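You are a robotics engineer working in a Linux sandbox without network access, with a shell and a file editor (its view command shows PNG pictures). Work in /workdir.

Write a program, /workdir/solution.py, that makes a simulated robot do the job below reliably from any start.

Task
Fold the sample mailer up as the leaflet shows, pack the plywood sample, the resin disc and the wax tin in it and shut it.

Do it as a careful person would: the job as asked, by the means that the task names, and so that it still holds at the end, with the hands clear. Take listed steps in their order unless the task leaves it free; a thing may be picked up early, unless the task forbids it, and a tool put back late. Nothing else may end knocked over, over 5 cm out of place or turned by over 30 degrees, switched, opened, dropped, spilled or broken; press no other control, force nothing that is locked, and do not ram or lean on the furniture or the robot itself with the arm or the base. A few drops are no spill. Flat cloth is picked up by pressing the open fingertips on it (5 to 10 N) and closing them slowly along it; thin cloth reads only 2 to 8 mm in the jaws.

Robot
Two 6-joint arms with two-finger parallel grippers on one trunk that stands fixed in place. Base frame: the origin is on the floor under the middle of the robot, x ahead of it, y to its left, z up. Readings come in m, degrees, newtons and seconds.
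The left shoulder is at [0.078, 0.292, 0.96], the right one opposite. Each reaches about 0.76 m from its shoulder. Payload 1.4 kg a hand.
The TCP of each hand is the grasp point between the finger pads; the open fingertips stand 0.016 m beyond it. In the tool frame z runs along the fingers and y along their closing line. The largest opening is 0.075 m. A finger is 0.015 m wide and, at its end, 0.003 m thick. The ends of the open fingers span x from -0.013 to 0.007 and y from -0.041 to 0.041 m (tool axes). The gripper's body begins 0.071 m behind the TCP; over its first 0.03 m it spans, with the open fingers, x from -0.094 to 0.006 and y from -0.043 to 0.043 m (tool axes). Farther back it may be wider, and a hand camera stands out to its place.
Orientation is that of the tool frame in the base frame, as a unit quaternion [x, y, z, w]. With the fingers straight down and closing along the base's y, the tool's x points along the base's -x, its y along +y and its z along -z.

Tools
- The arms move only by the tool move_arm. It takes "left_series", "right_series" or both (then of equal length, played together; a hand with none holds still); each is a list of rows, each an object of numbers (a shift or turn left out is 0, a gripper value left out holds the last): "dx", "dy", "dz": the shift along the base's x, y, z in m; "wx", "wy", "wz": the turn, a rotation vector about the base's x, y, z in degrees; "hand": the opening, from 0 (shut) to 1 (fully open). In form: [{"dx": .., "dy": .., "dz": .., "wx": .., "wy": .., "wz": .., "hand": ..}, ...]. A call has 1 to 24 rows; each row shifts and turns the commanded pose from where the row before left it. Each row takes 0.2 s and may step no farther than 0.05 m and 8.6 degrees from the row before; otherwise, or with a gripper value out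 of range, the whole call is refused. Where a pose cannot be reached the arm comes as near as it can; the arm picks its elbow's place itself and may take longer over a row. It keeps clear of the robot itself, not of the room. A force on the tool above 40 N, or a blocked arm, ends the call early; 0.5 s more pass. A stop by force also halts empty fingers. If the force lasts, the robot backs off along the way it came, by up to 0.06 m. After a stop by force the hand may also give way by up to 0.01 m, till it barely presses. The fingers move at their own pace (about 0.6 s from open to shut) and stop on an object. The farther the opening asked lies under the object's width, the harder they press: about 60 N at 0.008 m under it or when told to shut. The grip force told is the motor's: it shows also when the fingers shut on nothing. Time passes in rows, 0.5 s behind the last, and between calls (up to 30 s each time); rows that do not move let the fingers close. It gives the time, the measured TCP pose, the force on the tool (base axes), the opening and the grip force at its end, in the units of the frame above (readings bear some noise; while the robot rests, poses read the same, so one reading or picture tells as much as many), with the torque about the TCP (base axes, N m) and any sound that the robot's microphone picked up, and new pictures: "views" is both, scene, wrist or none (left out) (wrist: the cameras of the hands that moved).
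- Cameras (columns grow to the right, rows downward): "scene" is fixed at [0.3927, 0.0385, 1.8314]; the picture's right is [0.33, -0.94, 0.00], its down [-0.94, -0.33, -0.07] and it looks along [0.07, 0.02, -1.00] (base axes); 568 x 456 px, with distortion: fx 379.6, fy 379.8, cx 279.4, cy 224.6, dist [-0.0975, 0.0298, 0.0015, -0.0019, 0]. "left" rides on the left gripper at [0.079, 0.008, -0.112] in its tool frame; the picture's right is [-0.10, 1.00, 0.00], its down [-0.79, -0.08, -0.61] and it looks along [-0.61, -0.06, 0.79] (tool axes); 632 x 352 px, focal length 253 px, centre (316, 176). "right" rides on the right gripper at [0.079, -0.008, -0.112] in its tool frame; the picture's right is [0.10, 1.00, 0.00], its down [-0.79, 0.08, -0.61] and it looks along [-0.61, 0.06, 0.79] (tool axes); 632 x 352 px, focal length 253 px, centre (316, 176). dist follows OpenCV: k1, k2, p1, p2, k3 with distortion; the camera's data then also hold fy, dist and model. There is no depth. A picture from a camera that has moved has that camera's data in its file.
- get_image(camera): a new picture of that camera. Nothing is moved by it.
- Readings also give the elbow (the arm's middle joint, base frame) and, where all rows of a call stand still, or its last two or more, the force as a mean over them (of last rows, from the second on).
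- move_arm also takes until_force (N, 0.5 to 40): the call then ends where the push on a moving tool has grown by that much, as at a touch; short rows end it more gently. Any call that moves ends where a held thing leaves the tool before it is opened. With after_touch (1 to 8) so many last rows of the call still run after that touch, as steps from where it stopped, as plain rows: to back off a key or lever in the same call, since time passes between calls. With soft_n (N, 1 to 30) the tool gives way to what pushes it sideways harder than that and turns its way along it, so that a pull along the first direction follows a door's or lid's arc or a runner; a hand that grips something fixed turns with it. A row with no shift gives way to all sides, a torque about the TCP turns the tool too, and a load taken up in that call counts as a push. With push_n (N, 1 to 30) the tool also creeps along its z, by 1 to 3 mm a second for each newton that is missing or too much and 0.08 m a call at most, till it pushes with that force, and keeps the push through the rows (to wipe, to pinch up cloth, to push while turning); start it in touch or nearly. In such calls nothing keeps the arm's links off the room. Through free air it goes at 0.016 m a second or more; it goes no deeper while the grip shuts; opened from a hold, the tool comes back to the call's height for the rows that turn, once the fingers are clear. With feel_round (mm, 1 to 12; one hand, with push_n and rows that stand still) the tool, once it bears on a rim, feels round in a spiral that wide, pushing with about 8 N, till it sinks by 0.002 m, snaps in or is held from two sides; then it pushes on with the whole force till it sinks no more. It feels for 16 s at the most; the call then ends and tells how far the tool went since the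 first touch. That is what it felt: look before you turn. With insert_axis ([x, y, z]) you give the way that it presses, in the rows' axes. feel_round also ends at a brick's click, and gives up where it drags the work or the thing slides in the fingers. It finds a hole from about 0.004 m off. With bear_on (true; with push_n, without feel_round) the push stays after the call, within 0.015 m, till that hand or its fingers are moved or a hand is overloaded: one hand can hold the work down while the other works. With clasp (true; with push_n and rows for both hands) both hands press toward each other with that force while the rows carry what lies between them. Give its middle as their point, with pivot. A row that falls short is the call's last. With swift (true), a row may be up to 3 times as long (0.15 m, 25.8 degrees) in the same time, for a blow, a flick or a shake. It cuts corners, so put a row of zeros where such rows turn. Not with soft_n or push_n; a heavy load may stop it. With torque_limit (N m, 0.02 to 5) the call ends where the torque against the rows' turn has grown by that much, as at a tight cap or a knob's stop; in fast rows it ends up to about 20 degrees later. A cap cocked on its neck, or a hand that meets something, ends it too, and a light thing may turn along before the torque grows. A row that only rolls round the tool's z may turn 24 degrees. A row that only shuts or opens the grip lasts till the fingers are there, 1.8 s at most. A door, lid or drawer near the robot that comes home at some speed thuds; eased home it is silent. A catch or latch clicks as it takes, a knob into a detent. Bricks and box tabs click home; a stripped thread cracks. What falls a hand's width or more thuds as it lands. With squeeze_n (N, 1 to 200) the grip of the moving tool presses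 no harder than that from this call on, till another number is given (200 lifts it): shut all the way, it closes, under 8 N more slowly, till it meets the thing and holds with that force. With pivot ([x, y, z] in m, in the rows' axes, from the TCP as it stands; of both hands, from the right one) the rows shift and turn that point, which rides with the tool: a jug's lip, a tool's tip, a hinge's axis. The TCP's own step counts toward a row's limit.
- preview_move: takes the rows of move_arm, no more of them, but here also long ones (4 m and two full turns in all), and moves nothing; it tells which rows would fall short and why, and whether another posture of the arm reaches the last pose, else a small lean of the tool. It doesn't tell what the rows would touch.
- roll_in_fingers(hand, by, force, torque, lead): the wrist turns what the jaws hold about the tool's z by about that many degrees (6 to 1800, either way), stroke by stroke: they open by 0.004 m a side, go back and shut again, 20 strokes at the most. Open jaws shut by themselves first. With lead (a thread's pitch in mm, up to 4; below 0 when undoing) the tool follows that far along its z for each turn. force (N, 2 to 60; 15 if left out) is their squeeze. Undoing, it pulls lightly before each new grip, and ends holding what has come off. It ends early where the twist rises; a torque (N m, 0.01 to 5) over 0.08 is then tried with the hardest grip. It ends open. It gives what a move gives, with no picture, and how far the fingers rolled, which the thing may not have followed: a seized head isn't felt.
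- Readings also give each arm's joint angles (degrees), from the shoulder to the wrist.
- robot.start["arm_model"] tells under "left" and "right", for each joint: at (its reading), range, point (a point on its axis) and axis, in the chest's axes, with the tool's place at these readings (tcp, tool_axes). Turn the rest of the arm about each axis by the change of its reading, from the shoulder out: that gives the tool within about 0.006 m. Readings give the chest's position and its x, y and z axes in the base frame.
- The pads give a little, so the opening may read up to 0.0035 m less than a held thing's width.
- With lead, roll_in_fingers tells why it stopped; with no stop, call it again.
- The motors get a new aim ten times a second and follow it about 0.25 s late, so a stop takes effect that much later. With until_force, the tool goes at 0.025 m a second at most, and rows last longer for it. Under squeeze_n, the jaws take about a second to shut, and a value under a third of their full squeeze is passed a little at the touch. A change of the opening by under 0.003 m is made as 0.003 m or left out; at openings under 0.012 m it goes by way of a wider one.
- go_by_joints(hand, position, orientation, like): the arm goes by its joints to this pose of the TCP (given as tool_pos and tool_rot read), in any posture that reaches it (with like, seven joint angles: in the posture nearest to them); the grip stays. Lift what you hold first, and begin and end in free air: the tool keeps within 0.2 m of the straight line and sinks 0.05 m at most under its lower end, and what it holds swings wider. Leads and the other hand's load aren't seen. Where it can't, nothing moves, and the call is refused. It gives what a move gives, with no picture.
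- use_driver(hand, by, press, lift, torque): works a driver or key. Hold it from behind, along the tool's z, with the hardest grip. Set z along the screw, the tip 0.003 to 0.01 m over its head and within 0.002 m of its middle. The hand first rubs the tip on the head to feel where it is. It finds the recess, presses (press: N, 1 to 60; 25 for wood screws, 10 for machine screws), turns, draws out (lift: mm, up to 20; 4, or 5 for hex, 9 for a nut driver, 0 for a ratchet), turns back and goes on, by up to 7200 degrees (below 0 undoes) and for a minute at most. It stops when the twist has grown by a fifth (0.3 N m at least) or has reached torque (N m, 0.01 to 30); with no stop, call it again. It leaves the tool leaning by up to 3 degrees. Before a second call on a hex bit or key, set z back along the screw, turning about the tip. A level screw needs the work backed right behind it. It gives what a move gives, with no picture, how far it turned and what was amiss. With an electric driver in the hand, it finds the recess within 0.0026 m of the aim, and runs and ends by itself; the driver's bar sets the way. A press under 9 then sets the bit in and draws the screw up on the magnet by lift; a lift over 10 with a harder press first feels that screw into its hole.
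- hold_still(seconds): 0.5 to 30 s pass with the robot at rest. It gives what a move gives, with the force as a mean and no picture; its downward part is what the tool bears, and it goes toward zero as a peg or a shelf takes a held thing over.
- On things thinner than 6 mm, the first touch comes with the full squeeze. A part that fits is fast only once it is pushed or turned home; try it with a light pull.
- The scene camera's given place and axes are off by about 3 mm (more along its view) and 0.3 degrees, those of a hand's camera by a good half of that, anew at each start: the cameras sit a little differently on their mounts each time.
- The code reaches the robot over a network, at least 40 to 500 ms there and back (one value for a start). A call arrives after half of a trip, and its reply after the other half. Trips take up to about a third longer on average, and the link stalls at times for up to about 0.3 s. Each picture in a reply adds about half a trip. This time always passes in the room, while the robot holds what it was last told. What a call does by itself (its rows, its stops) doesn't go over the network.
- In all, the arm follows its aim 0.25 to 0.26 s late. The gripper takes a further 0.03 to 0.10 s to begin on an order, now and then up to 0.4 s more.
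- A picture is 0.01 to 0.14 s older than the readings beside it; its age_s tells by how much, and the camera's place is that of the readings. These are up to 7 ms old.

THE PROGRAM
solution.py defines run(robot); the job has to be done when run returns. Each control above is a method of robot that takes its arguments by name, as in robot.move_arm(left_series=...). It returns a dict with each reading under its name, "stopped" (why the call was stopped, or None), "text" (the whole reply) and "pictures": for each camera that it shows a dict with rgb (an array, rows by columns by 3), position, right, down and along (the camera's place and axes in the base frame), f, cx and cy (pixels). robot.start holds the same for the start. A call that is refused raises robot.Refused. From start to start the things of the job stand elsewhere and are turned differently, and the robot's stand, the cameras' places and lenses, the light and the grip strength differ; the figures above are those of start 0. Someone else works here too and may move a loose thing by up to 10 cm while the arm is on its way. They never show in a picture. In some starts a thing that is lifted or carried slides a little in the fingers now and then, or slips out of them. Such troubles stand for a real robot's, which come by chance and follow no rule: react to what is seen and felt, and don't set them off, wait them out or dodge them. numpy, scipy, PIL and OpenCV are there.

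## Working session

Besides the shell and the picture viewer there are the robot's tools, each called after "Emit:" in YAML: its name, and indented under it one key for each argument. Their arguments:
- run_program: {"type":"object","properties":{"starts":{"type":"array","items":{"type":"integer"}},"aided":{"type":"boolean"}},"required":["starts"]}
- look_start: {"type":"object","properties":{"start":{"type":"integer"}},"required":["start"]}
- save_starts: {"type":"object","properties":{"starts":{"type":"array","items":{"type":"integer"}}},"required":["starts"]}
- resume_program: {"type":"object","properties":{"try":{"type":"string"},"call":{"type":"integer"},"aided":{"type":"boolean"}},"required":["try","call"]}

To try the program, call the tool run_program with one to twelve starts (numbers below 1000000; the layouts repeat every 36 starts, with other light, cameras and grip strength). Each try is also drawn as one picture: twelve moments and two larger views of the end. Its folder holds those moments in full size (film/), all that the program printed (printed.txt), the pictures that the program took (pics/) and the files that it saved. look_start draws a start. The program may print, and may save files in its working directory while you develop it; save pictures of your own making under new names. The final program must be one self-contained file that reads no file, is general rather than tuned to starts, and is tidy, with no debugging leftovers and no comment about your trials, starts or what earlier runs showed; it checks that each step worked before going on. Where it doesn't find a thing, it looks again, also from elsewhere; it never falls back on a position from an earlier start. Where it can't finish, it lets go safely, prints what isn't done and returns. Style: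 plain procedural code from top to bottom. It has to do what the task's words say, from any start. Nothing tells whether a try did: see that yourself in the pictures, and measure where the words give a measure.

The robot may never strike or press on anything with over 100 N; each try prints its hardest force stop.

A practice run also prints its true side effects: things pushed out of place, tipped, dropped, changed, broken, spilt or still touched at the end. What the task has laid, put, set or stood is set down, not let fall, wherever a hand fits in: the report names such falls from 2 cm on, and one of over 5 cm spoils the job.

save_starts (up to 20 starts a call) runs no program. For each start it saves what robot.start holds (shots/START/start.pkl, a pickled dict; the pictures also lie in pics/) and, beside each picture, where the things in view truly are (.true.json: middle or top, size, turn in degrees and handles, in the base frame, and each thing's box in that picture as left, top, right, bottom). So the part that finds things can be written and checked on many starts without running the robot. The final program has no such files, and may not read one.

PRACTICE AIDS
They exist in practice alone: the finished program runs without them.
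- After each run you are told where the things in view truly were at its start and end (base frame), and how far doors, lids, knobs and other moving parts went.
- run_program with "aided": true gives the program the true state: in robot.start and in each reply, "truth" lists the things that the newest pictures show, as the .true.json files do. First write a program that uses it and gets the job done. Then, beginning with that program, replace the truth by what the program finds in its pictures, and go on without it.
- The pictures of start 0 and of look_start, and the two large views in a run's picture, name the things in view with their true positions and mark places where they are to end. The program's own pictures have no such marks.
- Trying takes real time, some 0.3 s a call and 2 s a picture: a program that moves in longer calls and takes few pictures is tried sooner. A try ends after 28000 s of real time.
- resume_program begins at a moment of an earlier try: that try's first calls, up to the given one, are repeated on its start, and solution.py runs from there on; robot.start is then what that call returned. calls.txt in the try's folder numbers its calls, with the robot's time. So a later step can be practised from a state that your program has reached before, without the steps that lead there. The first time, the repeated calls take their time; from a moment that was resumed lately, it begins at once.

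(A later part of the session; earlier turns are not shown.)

```bash
cd /workdir && cat src/b_see.py src/d_find.py
```

```text
# ---------------------------------------------------------------- seeing
# One state vector, with its covariance, holds the mailer's pose and creases, the offsets of each arm's joints, the
# errors of the cameras' mounts, and the play that is new in each picture. Every picture refines it.

POSE = slice(0, 3)
FOLDS = slice(3, 19)
OFFSETS = {"left": slice(19, 25), "right": slice(25, 31)}
MOUNT = {"left": slice(31, 37), "right": slice(37, 43), "scene": slice(43, 49)}
PLAY = slice(49, 55)


def start_state():
    spread = np.zeros(55)
    spread[POSE], spread[FOLDS], spread[PLAY] = (10, 10, 3), 0.3, (0.3, 0.3, 0.3, 0.6, 0.6, 0.6)
    spread[MOUNT["scene"]] = 0.3, 0.3, 0.3, 3, 3, 4
    for hand in HANDS:
        spread[OFFSETS[hand]] = 0.5, 0.5, 0.7, 2, 2, 2.5
        spread[MOUNT[hand]] = 0.2, 0.2, 0.2, 1.6, 1.6, 1.6
    S.update(x=np.zeros(55), cov=np.diag(spread ** 2), grey={}, sighted=set())


def folds():
    return dict(zip(CREASES, S["x"][FOLDS]))


def reset(index, value, spread):
    S["x"][index] = value
    S["cov"][index, :] = S["cov"][:, index] = 0
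    S["cov"][index, index] = spread ** 2


def expect(angles, spread):
    """Says where creases should stand now, and how sure that is."""
    for name, angle in angles.items():
        reset(FOLDS.start + CREASES.index(name), angle, spread)


def may_have_slid(distance, angle):
    S["cov"][POSE, POSE] += np.diag([distance, distance, angle]) ** 2


def mailer_frame():
    x, y, yaw = S["x"][POSE]
    return turn([0, 0, yaw]), np.array([x, y, TABLE])


def joints(hand):
    return np.delete(np.array(S["reply"][hand + "_joint angles"], float), 2)


def read_pose(hand):
    reply = S["reply"]
    return np.array(reply[hand + "_tool_pos"]) * 1000, Rotation.from_quat(reply[hand + "_tool_rot"]).as_matrix()


def true_arm(hand):
    """The arm as it truly stands: its reading, put right by the joints' offsets."""
    position, tool = read_pose(hand)
    plain, plain_tool, _, _ = forward(hand, joints(hand))
    true, true_tool, points, axes = forward(hand, joints(hand) + S["x"][OFFSETS[hand]])
    return position + true - plain, true_tool @ plain_tool.T @ tool, points, axes


def camera(name, picture):
    """Where the camera truly is, and the twists (state index, axis, point) by which the state moves it."""
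    axes = np.array([picture["right"], picture["down"], picture["along"]], float).T
    place, mount, twists = np.array(picture["position"]) * 1000, S["x"][MOUNT[name]], []
    if name in HANDS:
        position, tool = read_pose(name)
        true, true_tool, points, joint_axes = true_arm(name)
        play = S["x"][PLAY]
        r = turn(play[:3]) @ true_tool @ tool.T
        place, axes = true + play[3:] + r @ (place - position), r @ axes
        twists += [(OFFSETS[name].start + j, joint_axes[j], points[j]) for j in range(6)]
        twists += [(PLAY.start + j, np.eye(3)[j % 3], true if j < 3 else None) for j in range(6)]
    twists += [(MOUNT[name].start + j, axes[:, j % 3], place if j < 3 else None) for j in range(6)]
    return {"place": place + axes @ mount[3:], "axes": axes @ turn(mount[:3]), "twists": twists,
            "f": np.array([picture["f"], picture.get("fy", picture["f"])]),
            "centre": np.array([picture["cx"], picture["cy"]]), "dist": picture.get("dist"),
            "shape": picture["rgb"].shape[:2]}


def project(cam, points):
    local = (points - cam["place"]) @ cam["axes"]
    flat = local[..., :2] / np.maximum(local[..., 2:], 5.0)
    if cam["dist"] is not None:
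        k1, k2, p1, p2, k3 = cam["dist"]
        x, y = flat[..., 0], flat[..., 1]
        r2 = np.minimum(x * x + y * y, 1.6)
        gain = 1 + k1 * r2 + k2 * r2 ** 2 + k3 * r2 ** 3
        flat = np.stack([x * gain + 2 * p1 * x * y + p2 * (r2 + 2 * x * x),
                         y * gain + p1 * (r2 + 2 * y * y) + 2 * p2 * x * y], -1)
    return flat * cam["f"] + cam["centre"]


def sample(image, pixels):
    pixels = np.clip(pixels, -9000, 9000).astype(np.float32)
    return cv2.remap(image, pixels[..., 0], pixels[..., 1], cv2.INTER_LINEAR, borderValue=np.nan)


def paint(mask, cam, points, convex=True):
    """Fills the picture of a polygon, or of a convex body, as far as it lies before the camera."""
    depth = (points - cam["place"]) @ cam["axes"][:, 2] - 10
    kept = []
    for i in range(len(points)):
        if depth[i] >= 0:
            kept.append(points[i])
        for j in range(i) if convex else [(i + 1) % len(points)]:
            if depth[i] * depth[j] < 0:
                kept.append(points[i] + (points[j] - points[i]) * depth[i] / (depth[i] - depth[j]))
    if len(kept) > 2:
        pixels = np.round(np.clip(project(cam, np.array(kept)), -20000, 20000) * 4).astype(np.int32)
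        cv2.fillPoly(mask, [cv2.convexHull(pixels) if convex else pixels], 1, shift=2)


def robot_mask(name, cam):
    """The pixels that the robot's own arms may cover."""
    mask = np.zeros(cam["shape"], np.uint8)
    ball = np.array([[x, y, z] for x in (-1, 0, 1) for y in (-1, 0, 1) for z in (-1, 0, 1) if (x + y + z) % 2], float)
    ball /= np.linalg.norm(ball, axis=1)[:, None]
    for hand in HANDS:
        position, tool, points, axes = true_arm(hand)
        for piece in hand_hulls(S["reply"][hand + "_opening"] * 1000):
            paint(mask, cam, position + (piece + (hand != name) * 3 * np.sign(piece - piece.mean(0))) @ tool.T)
        if hand != name:
            rods = [(points[1], points[2], 55), (points[2], points[3], 55), (points[3], points[4], 70),
                    (points[4], position + tool @ [-44, 0, -110], 50),
                    (points[4], points[4] + 65 * SIDE[hand] * axes[4], 48),
                    (position + tool @ [0, 0, -125], position + tool @ [85, 0, -118], 22)]
            for a, b, radius in rods:
                paint(mask, cam, np.vstack([a + radius * ball, b + radius * ball]))
    if name in HANDS:
        mask[255:, 170:470] = 1
    else:
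        paint(mask, cam, np.array([[x, y, z] for x in (-130, 168) for y in (-400, 400) for z in (850, 920)], float))
    return cv2.dilate(mask, np.ones((9, 9) if name in HANDS else (3, 3))) > 0


def view_of(name, picture):
    """A picture's camera and its logarithmic colours, NaN behind the robot."""
    cam = camera(name, picture)
    logs = np.log(cv2.GaussianBlur(picture["rgb"].astype(np.float32), (0, 0), 0.7) + 2)
    logs[robot_mask(name, cam)] = np.nan
    return {"name": name, "cam": cam, "logs": logs}


def from_above(view, xs, ys, height=0.0):
    """The view's colours on a level grid: rows along x, columns along y."""
    points = np.stack([*np.meshgrid(xs, ys, indexing="ij"), np.full((len(xs), len(ys)), TABLE + height)], -1)
    logs = sample(view["logs"], project(view["cam"], points))
    logs[(points - view["cam"]["place"]) @ view["cam"]["axes"][:, 2] < 25] = np.nan
    return logs


def hues(view, logs):
    """How much redder than blue, and greener than red, these colours are than the table: the same in shade."""
    if view["name"] not in S["grey"]:
        table = from_above(view, np.arange(360, 550, 4), np.arange(-440, 440, 4)).reshape(-1, 3)
        table = table[table.min(1) > 3.4] @ np.array([[1, -1], [0, 1], [-1, 0]])
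        if len(table) < 300:
            return np.zeros((2, *logs.shape[:-1]), np.float32) * np.nan
        S["grey"][view["name"]] = np.median(table[abs(table[:, 0] - np.percentile(table[:, 0], 15)) < 0.13], 0)
    red, green = S["grey"][view["name"]].astype(np.float32)
    return logs[..., 0] - logs[..., 2] - red, logs[..., 1] - logs[..., 0] - green


def card_map(view, logs):
    """1 on card, 0 on the grey table, NaN behind the robot."""
    card = np.clip(hues(view, logs)[0] / 0.38, 0, 1)
    card[logs.max(-1) < 3] = 0
    return card


def silhouette(cam, angles):
    """The pixels that the mailer covers with its creases at these angles, and the panels' frames."""
    r, origin = mailer_frame()
    frames = [(r @ a, r @ b + origin) for a, b in panel_frames(angles).values()]
    mask = np.zeros(cam["shape"], np.uint8)
    for (a, b), (_, _, _, corners) in zip(frames, PANELS.values()):
        for face in (-CARD / 2, CARD / 2):
            paint(mask, cam, (corners + [0, 0, face]) @ a.T + b, convex=False)
    return mask, frames


def outline(cam):
    """The points of the mailer's outline in this view: places, pixels, outward directions, sample numbers."""
    mask, frames = silhouette(cam, folds())
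    turns, shifts = np.array([a for a, _ in frames])[EDGE_PANEL], np.array([b for _, b in frames])[EDGE_PANEL]
    points = np.einsum("nij,nj->ni", turns, EDGE) + shifts
    outward, face = np.einsum("nij,nj->ni", turns, EDGE_NORMAL), turns[:, :, 2]
    pixels = project(cam, points)
    along = project(cam, points + np.cross(face, outward)) - pixels
    stride = np.linalg.norm(along, axis=1) + 1e-9
    normals = np.c_[along[:, 1], -along[:, 0]] / stride[:, None]
    normals *= np.sign(((project(cam, points + outward) - pixels) * normals).sum(1))[:, None]
    points = points + face * CARD / 2 * np.sign(((project(cam, points + face) - pixels) * normals).sum(1))[:, None]
    pixels = project(cam, points)
    beyond = sample(mask.astype(np.float32), pixels[:, None] + normals[:, None] * np.array([2.5, 5])[:, None])
    seen = np.flatnonzero((beyond.max(1) < 0.3) & ((points - cam["place"]) @ cam["axes"][:, 2] > 25) & (stride > 0.1))
    return points[seen], pixels[seen], normals[seen], seen


def slopes(cam, points, pixels, normals, seen):
    """How far each outline point moves along its direction, in pixels, for each element of the state."""
    gradient = np.stack([((project(cam, points + 0.1 * e) - pixels) * normals).sum(1) / 0.1 for e in np.eye(3)], 1)
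    r, origin = mailer_frame()
    frames = panel_frames(folds())
    table = np.zeros((len(points), len(S["x"])))
    table[:, :2] = gradient[:, :2]
    table[:, 2] = np.radians(np.cross(points - origin, gradient)[:, 2])
    for k, name in enumerate(CREASES):
        (a, b), (_, point, axis, _) = frames[name], PANELS[name]
        lever = points - origin - r @ (a @ point + b)
        table[:, FOLDS.start + k] = np.radians(np.cross(lever, gradient) @ (r @ a @ axis)) * CARRIED[k, seen]
    for index, axis, point in cam["twists"]:
        table[:, index] = -(gradient @ axis if point is None else np.radians(np.cross(points - point, gradient) @ axis))
    return table


def find_edges(card, pixels, normals, reach):
    """The nearest step from card to no card along each direction, within reach: its distance and strength."""
    steps = np.arange(-reach.max() - 2, reach.max() + 2.1, 0.5)
    profile = sample(card, pixels[:, None] + steps[None, :, None] * normals[:, None])
    drop, steps = np.nan_to_num(profile[:, :-8] - profile[:, 8:]), steps[4:-4]
    best = (drop * (abs(steps) <= reach[:, None]) * (1 - 0.3 * abs(steps) / reach[:, None])).argmax(1)
    strength = drop[np.arange(len(best)), best] * (abs(steps[best]) <= reach)
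    weight = np.clip(drop - 0.6 * strength[:, None], 0, 1) * (abs(np.arange(len(steps)) - best[:, None]) < 7)
    return (weight * steps).sum(1) / (weight.sum(1) + 1e-9), strength


def refine(name, picture, card, prior, reaches):
    """Fits the state to the picture's edges. Returns the information matrix and the matched share and count."""
    inverse_cov = np.linalg.inv(S["cov"])
    information, share, count = inverse_cov, 0.0, 0
    for limit in reaches:
        cam = camera(name, picture)
        points, pixels, normals, seen = outline(cam)
        if len(seen) < 8:
            return inverse_cov, 0.0, 0
        table = slopes(cam, points, pixels, normals, seen)
        reach = np.clip(2.5 * np.sqrt(((table @ S["cov"]) * table).sum(1)) + 2, 3, limit)
        gap, strength = find_edges(card, pixels, normals, reach)
        found, step = strength > 0.35, np.zeros(len(prior))
        for _ in range(4):
            weight = found * 0.3 / (1 + ((gap - table @ step) / np.maximum(0.8, reach / 4)) ** 2)
            information = inverse_cov + table.T @ (table * weight[:, None])
            step = np.linalg.solve(information, table.T @ (weight * gap) + inverse_cov @ (prior - S["x"]))
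        S["x"] = S["x"] + step
        visible = np.isfinite(sample(card, pixels[:, None] + normals[:, None] * np.array([-3, 3])[:, None]).sum(1))
        count = int((found & (abs(gap - table @ step) < 1.8)).sum())
        share = count / max(1, visible.sum())
    return information, share, count


def rough_aim(name, picture, card):
    """A first guess at a wrist's offsets, from a search for the turn that puts card inside the outline."""
    cam = camera(name, picture)
    points, pixels, normals, seen = outline(cam)
    table = slopes(cam, points, pixels, normals, seen)[:, OFFSETS[name]][:, 3:]
    guesses = np.stack(np.meshgrid(*[np.arange(-7, 7.1, 1.0)] * 3), -1).reshape(-1, 3)
    moved = pixels + (guesses @ table.T)[..., None] * normals
    score = np.nansum(sample(card, moved - 6 * normals) - sample(card, moved + 6 * normals), 1)
    S["x"][OFFSETS[name]][3:] += guesses[np.argmax(score - 0.2 * (guesses ** 2).sum(1))]


def sight_fingers(hand, picture):
    """Finds how the camera sits on its mount, from where the open fingers show in its picture."""
    dark = -np.log(cv2.GaussianBlur(picture["rgb"].astype(np.float32).mean(2), (0, 0), 0.6) + 8)
    position, tool, _, _ = true_arm(hand)
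    shift = S["x"][MOUNT[hand]][3:]
    for reach in (10.0, 7.0, 4.0, 3.0, 2.0):
        cam, points, normals = camera(hand, picture), [], []
        for side in (1, -1):
            corners = position + (FINGER_END + [0, S["reply"][hand + "_opening"] * 500, 0]) * [1, side, 1] @ tool.T
            pixels = project(cam, corners)
            ring = cv2.convexHull(pixels.astype(np.float32), returnPoints=False)[:, 0]
            for i, j in zip(ring, np.roll(ring, -1)):
                run, length = pixels[j] - pixels[i], np.linalg.norm(pixels[j] - pixels[i])
                count = max(1, int(length / 3)) if min(i, j) < 4 else 0
                points += [corners[i] + (corners[j] - corners[i]) * (k + 0.5) / count for k in range(count)]
                normals += [np.array([run[1], -run[0]]) / length] * count
        points, normals = np.array(points), np.array(normals)
        pixels = project(cam, points)
        table = np.stack([((project(cam, points - axis) - pixels) * normals).sum(1) for axis in cam["axes"].T], 1)
        gap, strength = find_edges(dark, pixels, normals, np.full(len(points), reach))
        weight = (strength > 0.15) / (1 + (gap / (reach / 2)) ** 2)
        shift += np.linalg.solve(table.T @ (table * weight[:, None]) + 0.2 * np.eye(3),
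                                 table.T @ (weight * gap) - 0.2 * shift)
    for j in range(3):
        reset(MOUNT[hand].start + 3 + j, shift[j], 0.5 if weight.mean() > 0.5 else 1.6)


def use_picture(name, picture):
    """Refines the state from one picture; says which share of the outline in view lay where it should."""
    first = name in HANDS and name not in S["sighted"]
    for j, spread in enumerate((0.3, 0.3, 0.3, 0.6, 0.6, 0.6)):
        reset(PLAY.start + j, 0.0, spread)
    if first:
        sight_fingers(name, picture)
    view = view_of(name, picture)
    card, prior = card_map(view, view["logs"]), S["x"].copy()
    if first:
        rough_aim(name, picture, card)
    information, share, count = refine(name, picture, card, prior, (24, 18, 13, 9, 6, 4, 3, 3))
    if share < 0.5 or count < 20:
        S["x"] = prior
        return 0.0
    S["cov"] = np.linalg.inv(information)
    S["sighted"].add(name)
    return share


def best_guess(pictures, guesses):
    """Takes the one of these sets of angles that covers far more card and less table than the present ones do."""
    scores = np.zeros(len(guesses) + 1)
    for name, picture in pictures.items():
        view = view_of(name, picture)
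        cam = view["cam"]
        area = min(np.linalg.norm(cam["place"] - mailer_frame()[1]) / cam["f"][0], 1.5) ** 2
        evidence = area * np.nan_to_num(2 * card_map(view, view["logs"]) - 1)
        scores += [evidence[silhouette(cam, {**folds(), **guess})[0] > 0].sum() for guess in [{}, *guesses]]
    print('   guess', guesses[scores[1:].argmax()], round(scores.max() - scores[0]))
    if scores.max() < scores[0] + 350:
        return False
    expect(guesses[scores[1:].argmax()], 6)
    return True


# ---------------------------------------------------------------- finding things on the table

PLY, DISC, TIN = "plywood sample", "resin disc", "wax tin"
SIZE = {PLY: (45, 70), DISC: (44, 44), TIN: (48, 48)}
HEIGHT = {PLY: 18, DISC: 16, TIN: 18}
CELL = 4.0
XS, YS = np.arange(0, 930, CELL), np.arange(-660, 661, CELL)


def filled(shape, polygons):
    """A mask of polygons that are given in rows and columns."""
    mask = np.zeros(shape, np.uint8)
    for polygon in polygons:
        cv2.fillPoly(mask, [np.round(polygon[:, 1::-1] * 8).astype(np.int32)], 1, shift=3)
    return mask


def shadow_of_mailer(cam, yaw, height=0.0):
    """The mailer's panels as the camera sees them against a level plane, counted from the mailer's origin."""
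    origin, r = mailer_frame()[1], turn([0, 0, yaw])
    eye, polygons = cam["place"] - origin, []
    for (a, b), (_, _, _, corners) in zip(panel_frames(folds()).values(), PANELS.values()):
        points = (corners @ a.T + b) @ r.T
        polygons.append(eye + (points - eye) * (eye[2] - height) / np.maximum(eye[2] - points[:, 2:], 15))
    return polygons


def find_mailer(view):
    """Searches the whole table for the mailer's outline and sets its pose; returns how well it fits, up to 1."""
    logs = from_above(view, XS, YS)
    evidence = np.nan_to_num(2 * card_map(view, logs) - 1)
    evidence[(XS < S.get("edge", 0))[:, None] | np.zeros(len(YS), bool)] = 0
    evidence, best = np.pad(evidence, 70), (-1.0,)
    for yaw in range(-180, 180, 4):
        inside = filled((141, 141), [polygon / CELL + 70 for polygon in shadow_of_mailer(view["cam"], yaw)])
        ring = cv2.dilate(inside, np.ones((11, 11))) - inside
        score = cv2.matchTemplate(evidence, np.float32(inside / inside.sum() - ring / ring.sum()), cv2.TM_CCORR) / 2
        i, j = np.unravel_index(score.argmax(), score.shape)
        best = max(best, (score[i, j], XS[i], YS[j], yaw))
    for index, spread in enumerate((6, 6, 3)):
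        reset(index, best[1 + index], spread)
    return best[0]


def find_table_edge(views):
    """The x of the table's front edge: where the table's grey gives way to the floor and the robot's base."""
    xs, ys, votes = np.arange(130, 420, 2.0), np.arange(-440, 441, CELL), 0
    for view in views:
        logs = from_above(view, xs, ys)
        red = hues(view, logs)[0]
        grey = abs(red) < 0.11
        level = np.median(logs[..., 1][grey & (xs > 330)[:, None]])
        votes += np.where(grey & (abs(logs[..., 1] - level) < 0.45), 1, np.where(red < 0.32, -1, 0)).sum(1)
    return xs[np.cumsum(votes).argmin()]


def find_leaflet(view):
    """A mask of the table where the leaflet stands."""
    logs = from_above(view, XS, YS)
    red, far = hues(view, logs)[0], (XS > 500)[:, None]
    level = np.median(logs[..., 1][(abs(red) < 0.11) & (abs(XS - 480) < 90)[:, None] & (abs(YS) < 400)])
    white = cv2.morphologyEx(np.uint8(far & (logs[..., 1] > level + 0.3) & (red < 0.25)), cv2.MORPH_OPEN,
                             np.ones((3, 3)))
    count, labels, stats, _ = cv2.connectedComponentsWithStats(cv2.dilate(white, np.ones((5, 5))))
    if count < 2 or stats[1:, 4].max() < 600:
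        return np.zeros(white.shape, np.uint8)
    cells = np.argwhere((labels == 1 + stats[1:, 4].argmax()) & (white > 0))
    return filled(white.shape, [cv2.convexHull(cells.astype(np.int32))[:, 0].astype(float)])


def footprint(item, yaw):
    """The item's outline about its middle."""
    width, length = SIZE[item]
    if item == PLY:
        points = np.array([[-1, -1], [1, -1], [1, 1], [-1, 1]]) * [width / 2, length / 2]
    else:
        points = np.array([[cos(a), sin(a)] for a in range(0, 360, 15)]) * width / 2
    return points @ turn([0, 0, yaw])[:2, :2].T


def free_room(without=()):
    """For each cell of the table, the distance to the leaflet or the nearest sample."""
    taken = S["leaflet"] | filled(S["leaflet"].shape, [(footprint(item, yaw) + [x - XS[0], y - YS[0]]) / CELL
                                                       for item, (x, y, yaw) in S["items"].items()
                                                       if item not in without])
    return np.minimum(cv2.distanceTransform(1 - taken, cv2.DIST_L2, 5), 500) * CELL


def room_at(room, places):
    """The free room at places that are given as complex numbers."""
    return room[np.clip(np.round((places.real - XS[0]) / CELL).astype(int), 0, len(XS) - 1),
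                np.clip(np.round((places.imag - YS[0]) / CELL).astype(int), 0, len(YS) - 1)]


def item_map(item, view, xs, ys, height):
    """On a level grid, 1 where the colour is the item's, else 0, and NaN behind the robot."""
    logs = from_above(view, xs, ys, height)
    red, green = hues(view, logs)
    if item == TIN:
        return np.clip((green - 0.15) / 0.3, 0, 1) * (logs[..., 1] > 3.3)
    if item == DISC:
        return np.clip((-green - 0.26) / 0.15, 0, 1) * (red > 0.5) * (logs[..., 0] > 3.6)
    corner, step = mailer_frame()[1] - [xs[0], ys[0], 0], xs[1] - xs[0]
    card = filled(red.shape, [(polygon + corner) / step
                              for polygon in shadow_of_mailer(view["cam"], S["x"][POSE][2], height)])
    card = cv2.dilate(card, np.ones((int(4 / step) * 2 + 1,) * 2)) > 0
    wood = np.where(card, (red + green - 0.255) / 0.05, (red - 0.12) / 0.15)
    return np.clip(wood, 0, 1) * (green > -0.36) * (red > 0.12) * (logs[..., 0] > 3.4)


def fit_item(item, view, near, reach, step, level, hidden):
    """The best match of an item's outline within reach of a place: its score, up to 1, and its x, y and yaw."""
    half, middle = int(66 / step), level + HEIGHT[item] / 2
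    xs, ys = (np.arange(centre - reach - 66, centre + reach + 66.5, step) for centre in near[:2])
    evidence = np.nan_to_num(item_map(item, view, xs, ys, middle), nan=hidden).astype(np.float32)
    eye, best = view["cam"]["place"] - [*near[:2], TABLE], (-1.0,)
    places = xs[:, None] + 1j * ys
    usable = ((room_at(free_room(SIZE), places) > 15) & (places.real > S["edge"])
              & (abs(places - 60 - 300j * np.sign(ys)) < 730))
    for yaw in [0] if item != PLY else np.arange(-90, 90, 6) if hidden == 0 else near[2] + np.arange(-8, 9):
        rims = [eye[:2] + (footprint(item, yaw) - eye[:2]) * (eye[2] - middle) / max(eye[2] - z, 20)
                for z in (level, level + HEIGHT[item])]
        hull = cv2.convexHull(np.float32(np.vstack(rims)))[:, 0]
        inside = filled((2 * half + 1,) * 2, [hull * (1 - step / 50) / step + half])
        ring = cv2.dilate(inside, cv2.getStructuringElement(cv2.MORPH_ELLIPSE, (int(9 / step) * 2 + 1,) * 2)) - inside
        score = cv2.matchTemplate(evidence, np.float32(inside / inside.sum() - ring / ring.sum()), cv2.TM_CCORR)
        score *= usable[half:-half, half:-half]
        i, j = np.unravel_index(score.argmax(), score.shape)
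        best = max(best, (score[i, j], xs[i + half], ys[j + half], yaw))
    return best[0], np.array(best[1:], float)


def find_item(item, view, near=(440, 0), reach=560, level=0.0):
    """Where an item lies in this view: how well it fits, up to 1, and its x, y and yaw."""
    score, place = fit_item(item, view, near, reach, 3.0, level, 0.0)
    return score, fit_item(item, view, place, 12, 1.0, level, 0.5)[1]
```

```bash
cd /workdir && cat src/e_arrange.py src/g_pack.py src/y_main.py
```

```text
# ---------------------------------------------------------------- arranging the table

HAND_FOR = {PLY: "right", DISC: "right", TIN: "left"}
PACKING_LEAN = {PLY: 30, DISC: 0, TIN: 0}
GRASP_HEIGHT = 7.0
MIDDLE = 45j
FRICTION_RADIUS = 135.0
WORK_X = 398.0


def pose_at(place, height, tool, opening=0.0):
    """The pose with the fingertips at this height over a place of the table."""
    return np.array([*place[:2], TABLE + height]) - tool @ TIP, tool, opening


def bearing_of(hand, place):
    return np.degrees(np.arctan2(place[1] - 300 * SIDE[hand], place[0] - 60))


def aside(hand, x=300, y=390):
    return pose_at((x, y * SIDE[hand]), 200, held(-75 * SIDE[hand], 8, 180), 75)


def way_to(hand, pose, height):
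    """Up to a height, across with the wrist turning the way it can, and down to the pose."""
    start, end = (shifted(p, [0, 0, max(0, TABLE + height - (p[0] + p[1] @ TIP)[2])]) for p in (aimed(hand), pose))
    tool = forward(hand, (inverse(hand, *start[:2]) + inverse(hand, *end[:2])) / 2)[1]
    return [start, ((start[0] + end[0]) / 2, tool, start[2]), end, pose]


def travel(hand, pose, height=70, speed=200):
    return go(hand, *way_to(hand, pose, height), speed=speed)


def shoot(name):
    return view_of(name, S["robot"].get_image(camera=name)["pictures"][name])


def sweep_views():
    """Views of the whole table by all cameras, with the hands out of the way, and again from other places."""
    for x, y in ((300, 390), (260, 520), (450, 330), (250, 230)):
        move(250, **{hand: way_to(hand, aside(hand, x, y), 200) for hand in HANDS})
        yield [shoot(name) for name in ("scene", *HANDS)]


def search_mailer():
    for views in sweep_views():
        before = S["x"].copy(), S["cov"].copy()
        if find_mailer(views[0]) > 0.3 and look("scene") > 0.6:
            return views
        S["x"], S["cov"] = before
    raise Trouble("the mailer is not to be seen")


def search_items(items):
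    missing = list(items)
    for views in sweep_views():
        for item in list(missing):
            score, place = max((find_item(item, view) for view in views), key=lambda found: found[0])
            if score > 0.45:
                S["items"][item] = place
                missing.remove(item)
        if not missing:
            return
    raise Trouble(f"the {missing[0]} is not to be seen")


def survey():
    """Finds the mailer, the table's edge, the leaflet and the samples, and learns how the wrists truly stand."""
    views = search_mailer()
    S["leaflet"] = find_leaflet(views[0])
    middle = mailer_frame()[1] + mailer_frame()[0] @ [0, MIDDLE.imag, 0]
    for height, out, turned in ((130, 170, 0), (70, 160, 35)):
        paths = {}
        for hand in HANDS:
            place = np.array([np.clip(middle[0] - 110 + 2 * turned, 260, 430), np.clip(middle[1], -60, 110) + out * SIDE[hand]])
            heading = np.degrees(np.arctan2(*(middle[:2] - place)[::-1]))
            paths[hand] = [pose_at(place, height, held(np.clip(heading, -85, 85), 8, 180), 75)]
        move(250, **paths)
        look(*HANDS)
    S["edge"] = find_table_edge(next(sweep_views()))
    search_items(SIZE)


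def grasp_for(item, place, leans):
    """The heading and lean with which the hand can take or put the item at this place, or None."""
    hand, room = HAND_FOR[item], free_room([item])
    bearing = bearing_of(hand, place)
    if item == PLY:
        headings = sorted((place[2] + 90, place[2] - 90), key=lambda heading: abs(wrap(heading - bearing)))
    else:
        headings = [bearing - SIDE[hand] * angle for angle in (60, 30, 0, 90, -30, -60)]
    for least in (14, 4):
        for lean in leans:
            for heading in headings:
                tool = held(heading, lean, heading + 180)
                fingers = complex(*place[:2]) + np.array([37j, -37j]) * np.exp(1j * np.radians(heading))
                if room_at(room, fingers).min() > least and all(
                        reachable(hand, pose_at(place, height, tool)) for height in (0, 65)):
                    return heading, lean
    return None


def draw_near(item):
    """Hooks the fingers behind an item that lies too far away, and draws it towards the shoulder."""
    hand, place = HAND_FOR[item], S["items"][item]
    bearing = bearing_of(hand, place)
    tool, outward = held(bearing - 90 * SIDE[hand], 52, bearing + 180), np.array([cos(bearing), sin(bearing), 0])
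    behind = place + outward * ((footprint(item, place[2]) @ outward[:2]).max() + 24)
    if margin(hand, pose_at(behind, 35, tool)) < 0:
        raise Trouble(f"the {item} lies out of reach")
    travel(hand, pose_at(behind, 8, tool), 40)
    go(hand, pose_at(behind - 130 * outward, 8, tool), speed=80)
    go(hand, pose_at(behind - 115 * outward, 70, tool))
    S["items"][item] = place - 120 * outward


def holds(item):
    return -6 < S["reply"][HAND_FOR[item] + "_opening"] * 1000 - SIZE[item][0] < 4


def pick(item, leans):
    """Takes an item off the table; returns the lean of the grasp, or None where no grasp of these leans reaches it."""
    hand, opening = HAND_FOR[item], SIZE[item][0] + 26
    for _ in range(6):
        grasp = grasp_for(item, S["items"][item], leans)
        if grasp is None:
            return None
        tool = held(grasp[0], grasp[1], grasp[0] + 180)
        travel(hand, pose_at(S["items"][item], 60, tool, opening), 70)
        score, place = find_item(item, shoot(hand), S["items"][item], 130)
        say(f'see {item} {score:.2f} {place} was {S["items"][item]} grasp {grasp}')
        if score < 0.4:
            search_items([item])
            continue
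        moved, S["items"][item] = place - S["items"][item], place
        twist = wrap(2 * moved[2]) / 2
        if np.hypot(*moved[:2]) > 22 or abs(twist) > 15:
            continue
        tool = turn([0, 0, twist]) @ tool
        if go(hand, pose_at(place, 32, tool, opening), pose_at(place, GRASP_HEIGHT, tool, opening), speed=90):
            go(hand, pose_at(place, GRASP_HEIGHT, tool), squeeze_n=25)
            go(hand, pose_at(place, 36, tool), speed=90)
            say(f'lifted {item}', hand)
            if holds(item):
                return grasp[1]
        go(hand, pose_at(place, GRASP_HEIGHT + 4, tool, opening), pose_at(place, 60, tool, opening), squeeze_n=200)
    raise Trouble(f"the {item} cannot be picked up")


def release(item, play):
    """Lowers the item till it stands, and opens the fingers by so much."""
    hand = HAND_FOR[item]
    press(hand, 6, 3)
    go(hand, (*aimed(hand)[:2], SIZE[item][0] + play), squeeze_n=200)


def park(item):
    """Puts an item aside, clear of the folding, and turned so that it is easy to pack."""
    hand = HAND_FOR[item]
    for _ in range(5):
        lean = pick(item, (PACKING_LEAN[item], 15, 0, 30, 40, -15, -28))
        if lean is None:
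            draw_near(item)
            continue
        room, first = free_room([item]), max(S["edge"] + 65, 380 if item == PLY else 280)
        r, origin = mailer_frame()
        blank = (EDGE @ r.T + origin)[:, :2]
        for place in [(x, y * SIDE[hand], 90) for y in (410, 470) for x in np.arange(first, 560, 20)]:
            grasp = grasp_for(item, place, [lean])
            if (room_at(room, np.array(complex(*place[:2]))) > 80 and np.linalg.norm(blank - place[:2], axis=1).min() > 55
                    and grasp and grasp_for(item, place, [PACKING_LEAN[item]])):
                break
        else:
            place, grasp = S["items"][item], None
        tool = held(grasp[0], lean, grasp[0] + 180) if grasp else aimed(hand)[1]
        travel(hand, pose_at(place, GRASP_HEIGHT + 5, tool), 36, 150)
        if holds(item):
            release(item, 20)
            let_go(hand, 55)
            S["items"][item] = np.array(place, float)
            say(f'parked {item} {place}', hand)
            return
        go(hand, (*aimed(hand)[:2], 75), squeeze_n=200)
        search_items([item])
    raise Trouble(f"the {item} cannot be put aside")


def edge_pushes():
    """All pushes on the flat blank's rim, as complex numbers counted from its middle.

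    Returns the rim, and for each push the finger's place, the outward direction there, the blank's shift and turn
    for each mm of the finger's way, and the length of that way."""
    room = cv2.distanceTransform(1 - filled((600, 600), [panel[3] + 300 for panel in PANELS.values()]), cv2.DIST_L2, 5)
    free = room[tuple(np.round(EDGE + 18 * EDGE_NORMAL + 300).astype(int).T[:2])] > 16
    points, outward = EDGE @ [1, 1j, 0] - MIDDLE, EDGE_NORMAL @ [1, 1j, 0]
    straight = (np.roll(outward, 2) / np.roll(outward, -2)).real > 0.85
    chosen, slant, length = (grid.ravel() for grid in np.meshgrid(
        np.flatnonzero(free & straight)[::4], (-16, 0, 16), (12, 25, 42, 65, 95, 130, 175, 230)))
    force = -outward[chosen] * np.exp(1j * np.radians(slant))
    spin = (points[chosen].conj() * force).imag / FRICTION_RADIUS ** 2 + 1e-9
    speed = abs(force + 1j * spin * points[chosen])
    return points[free][::6], points[chosen] + 4 * outward[chosen], outward[chosen], force / speed, spin / speed, length


RIM, PUSH_AT, PUSH_OUT, PUSH_SHIFT, PUSH_SPIN, PUSH_LENGTH = edge_pushes()


def pushed(middle, facing, shares):
    """The blank's middle and facing after these shares of each push, and the finger's place."""
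    spin = np.exp(1j * PUSH_SPIN * PUSH_LENGTH * np.array(shares)[:, None])
    middles = middle + facing * PUSH_SHIFT * (spin - 1) / (1j * PUSH_SPIN)
    return middles, facing * spin, middles + facing * spin * PUSH_AT


def rate_pushes(middle, facing, goal, room):
    """The blank's middle and facing after each push, and how far it then is from the goal; infinite if unsafe."""
    middles, facings, fingers = pushed(middle, facing, (0, 0.25, 0.5, 0.75, 1))
    fingers[0] += 12 * facing * PUSH_OUT
    gaps = room_at(room, middles[..., None] + facings[..., None] * RIM).min(2)
    arm = fingers - 60 - 300j * np.sign(fingers[2].imag)
    outward = (np.diff(fingers, axis=0) / arm[1:]).real * abs(arm[1:]) / abs(np.diff(fingers, axis=0))
    safe = ((gaps.min(0) >= min(14, gaps[0, 0])) & (middles.real.min(0) > min(S["edge"] + 70, middle.real - 2))
            & (fingers.real.min(0) > max(S["edge"] + 16, 235)) & (room_at(room, fingers).min(0) > 45)
            & (abs(arm[1:]) < 530 - 100 * outward).all(0) & (abs(arm) < 640).all(0))
    away = np.hypot(abs((middles[-1] - goal).real + 0.6j * (middles[-1] - goal).imag), 220 * np.angle(facings[-1] * 1j))
    return middles[-1], facings[-1], np.where(safe, away, np.inf)


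def push_tool(hand, track):
    """An attitude in which the fingertips trail the wrist all along this track, so that they cannot dig in."""
    way = (track[-1] - track[0]) / abs(track[-1] - track[0])
    arm = track.mean() - 60 - 300j * SIDE[hand]
    runs = np.gradient(track) / abs(np.gradient(track))
    for back in (0, 14, 28, 40):
        lean = 24 * way - back * arm / abs(arm)
        for heading in sorted(-SIDE[hand] * np.array([25, 70, 115]), key=lambda a: abs(wrap(a - np.angle(way, deg=True)))):
            tool = held(heading, min(abs(lean), 48), np.angle(lean, deg=True))
            trail = ((tool @ [-44, 0, -180]) @ [1, 1j, 0] / runs).real
            if trail.min() > 35 and all(reachable(hand, pose_at((z.real, z.imag), height, tool))
                                        for z in track[[0, len(track) // 2, -1]] for height in (0, 60)):
                return tool
    return None


def plan_push(goal):
    """The push that, with the best one after it, takes the blank nearest to its goal."""
    r, origin = mailer_frame()
    facing, room = complex(*r[:2, 0]), free_room()
    middle = complex(*origin[:2]) + facing * MIDDLE
    middles, facings, first = rate_pushes(middle, facing, goal, room)
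    order = np.argsort(first)[:np.isfinite(first).sum()]
    order = np.r_[order[:50], order[50:650:6]]
    costs = [0.25 * first[k] + min(first[k], rate_pushes(middles[k], facings[k], goal, room)[2].min() + 5) for k in order]
    for k in order[np.argsort(costs)]:
        middles, facings, fingers = pushed(middle, facing, np.linspace(0, 1, int(PUSH_LENGTH[k] / 45) + 2))
        track = np.r_[fingers[0, k] + 12 * facing * PUSH_OUT[k], fingers[:, k]]
        hand = "left" if track.mean().imag > 0 else "right"
        tool = push_tool(hand, track)
        if tool is not None:
            end = middles[-1, k] - facings[-1, k] * MIDDLE
            return hand, tool, np.c_[track.real, track.imag], (end.real, end.imag, np.angle(facings[-1, k], deg=True))
    raise Trouble("the hands cannot get at the blank")


def slide_blank():
    """Pushes the flat blank round by its rim till it lies before the robot with the lid away."""
    leaflet = XS[S["leaflet"][:, abs(YS) < 110].any(1)].min(initial=900)
    goal = np.array([max(min(WORK_X, leaflet - 266), S["edge"] + 76), 0, -90])
    for _ in range(24):
        off = S["x"][POSE] - goal
        if abs(off[0]) < 9 and abs(off[1]) < 20 and abs(wrap(off[2])) < 3:
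            S["x"][2] = wrap(S["x"][2])
            return
        hand, tool, track, end = plan_push(complex(*goal[:2]) - 1j * MIDDLE)
        paths = {hand: way_to(hand, pose_at(track[0], 7, tool), 60)}
        if abs(aimed(OTHER[hand])[0][1]) < 380:
            go(OTHER[hand], aside(OTHER[hand]), speed=250)
        move(200, **paths)
        press(hand, 7, 3)
        level, lead = (aimed(hand)[0] + tool @ TIP)[2] - TABLE, np.zeros(2)
        lowest = level - 5
        for place in track[2:]:
            if not go(hand, pose_at(place + lead, level, tool), speed=110):
                break
            miss = pose_at(place, level, tool)[0] - true_arm(hand)[0]
            lead = np.clip(lead + 0.8 * miss[:2], -15, 15)
            level = max(lowest, level + np.clip((S["reply"][hand + "_force"][2] - 7) / 4, -1.5, 3))
        go(hand, shifted((*true_arm(hand)[:2], 0.0), [0, 0, 60]))
        S["x"][POSE] = end
        may_have_slid(12, 6)
        if not look("scene"):
            search_mailer()
        look(hand)
        say(f'{hand} planned {np.array(end)} est {S["x"][POSE]}')
    raise Trouble("the blank will not go to its place")


# ---------------------------------------------------------------- packing

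PLACE_IN_BOX = {PLY: (2, 2), DISC: (49, 9), TIN: (47, 9)}


def in_box(item, place):
    """A place on the table in the terms of at() for the item's hand, with the yaw counted from the mailer's."""
    r, origin = mailer_frame()
    x, y, _ = r.T @ ([*place[:2], TABLE] - origin)
    return np.array([-SIDE[HAND_FOR[item]] * x, y, wrap(2 * (place[2] - S["x"][POSE][2])) / 2])


def put_in(item):
    """Carries the item in the hand into the box; False if it is lost on the way."""
    hand = HAND_FOR[item]
    tool = held(90, 30, -90) if item == PLY else held(180, 11, -90)
    x, y = PLACE_IN_BOX[item]
    wide = 0 if item == PLY else 7
    travel(hand, at(hand, (300, -18, 36), turn([0, 0, -25 * (item != PLY)]) @ tool), 36, 150)
    go(hand, at(hand, (185, -18, 45), tool))
    if not holds(item):
        return False
    may_have_slid(2, 1)
    look(hand)
    tip = tip_of(hand)
    r, origin = mailer_frame()
    near = origin + r @ (tip * [-SIDE[hand], 1, 1])
    score, place = find_item(item, shoot(hand), near, 24, tip[2] - GRASP_HEIGHT)
    off = (in_box(item, place) - [*tip[:2], 0]) * (score > 0.25)
    snap('scene'); say(f'in hand {item} {score:.2f} {off}', hand); things()
    if item == PLY:
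        tool = turn([0, 0, -np.clip(off[2], -8, 8)]) @ tool
        y -= off[1]
    else:
        x -= off[0]
    go(hand, at(hand, (150, -18, 86), tool), at(hand, (x + wide, -12, 86), tool), at(hand, (x + wide, y, 78), tool))
    if not holds(item):
        return False
    follow(hand, [at(hand, (x + wide, y, 55), tool), at(hand, (x + wide, y, 32), tool),
                  at(hand, (x + wide, y, 15), tool), at(hand, (x, y, 14), tool)], speed=70)
    say('lowered', hand)
    release(item, 6)
    say('released', hand)
    opening = aimed(hand)[2]
    go(hand, at(hand, (x + 1, y, 40), tool, opening), at(hand, (x + wide, y - 3, 85), tool, opening), speed=90)
    S["items"][item] = np.array([*(origin + r @ [-SIDE[hand] * PLACE_IN_BOX[item][0], y, 0])[:2], 0])
    score, place = find_item(item, shoot(hand), S["items"][item], 60, CARD)
    snap('scene'); say(f'packed {item} {score:.2f} {in_box(item, place)}', hand); things()
    go(hand, at(hand, (x + wide, -15, 95), tool, opening), at(hand, (250, -15, 100), held(130 - 40 * (item == PLY), 20, -45), opening))
    return True


def pack(item):
    hand = HAND_FOR[item]
    for _ in range(5):
        if pick(item, [PACKING_LEAN[item]]) is None:
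            park(item)
        elif put_in(item):
            return
        else:
            go(hand, (*aimed(hand)[:2], 75), squeeze_n=200)
            search_items([item])
    raise Trouble(f"the {item} cannot be packed")


# ---------------------------------------------------------------- the job

def begin(robot):
    start_state()
    S.update(robot=robot, reply=robot.start, items={}, clicks=0)
    S["sent"] = {hand: (*read_pose(hand), 75.0) for hand in HANDS}


def arrange():
    survey()
    print('edge', S['edge']); say('surveyed'); est(); things()
    for item in SIZE:
        if abs(S["items"][item][1]) < 350:
            park(item)
    slide_blank()
    snap('scene'); say('placed'); est(); things()


def pack_all():
    for item in SIZE:
        pack(item)


STAGES = [arrange, lambda: lift_walls("right", "left"), lambda: stand_walls("right", "left"),
          lambda: fold_ears("left"), lambda: fold_ears("right"), lambda: lock_side("left", True),
          lambda: lock_side("right", False), pack_all, close_box]
```

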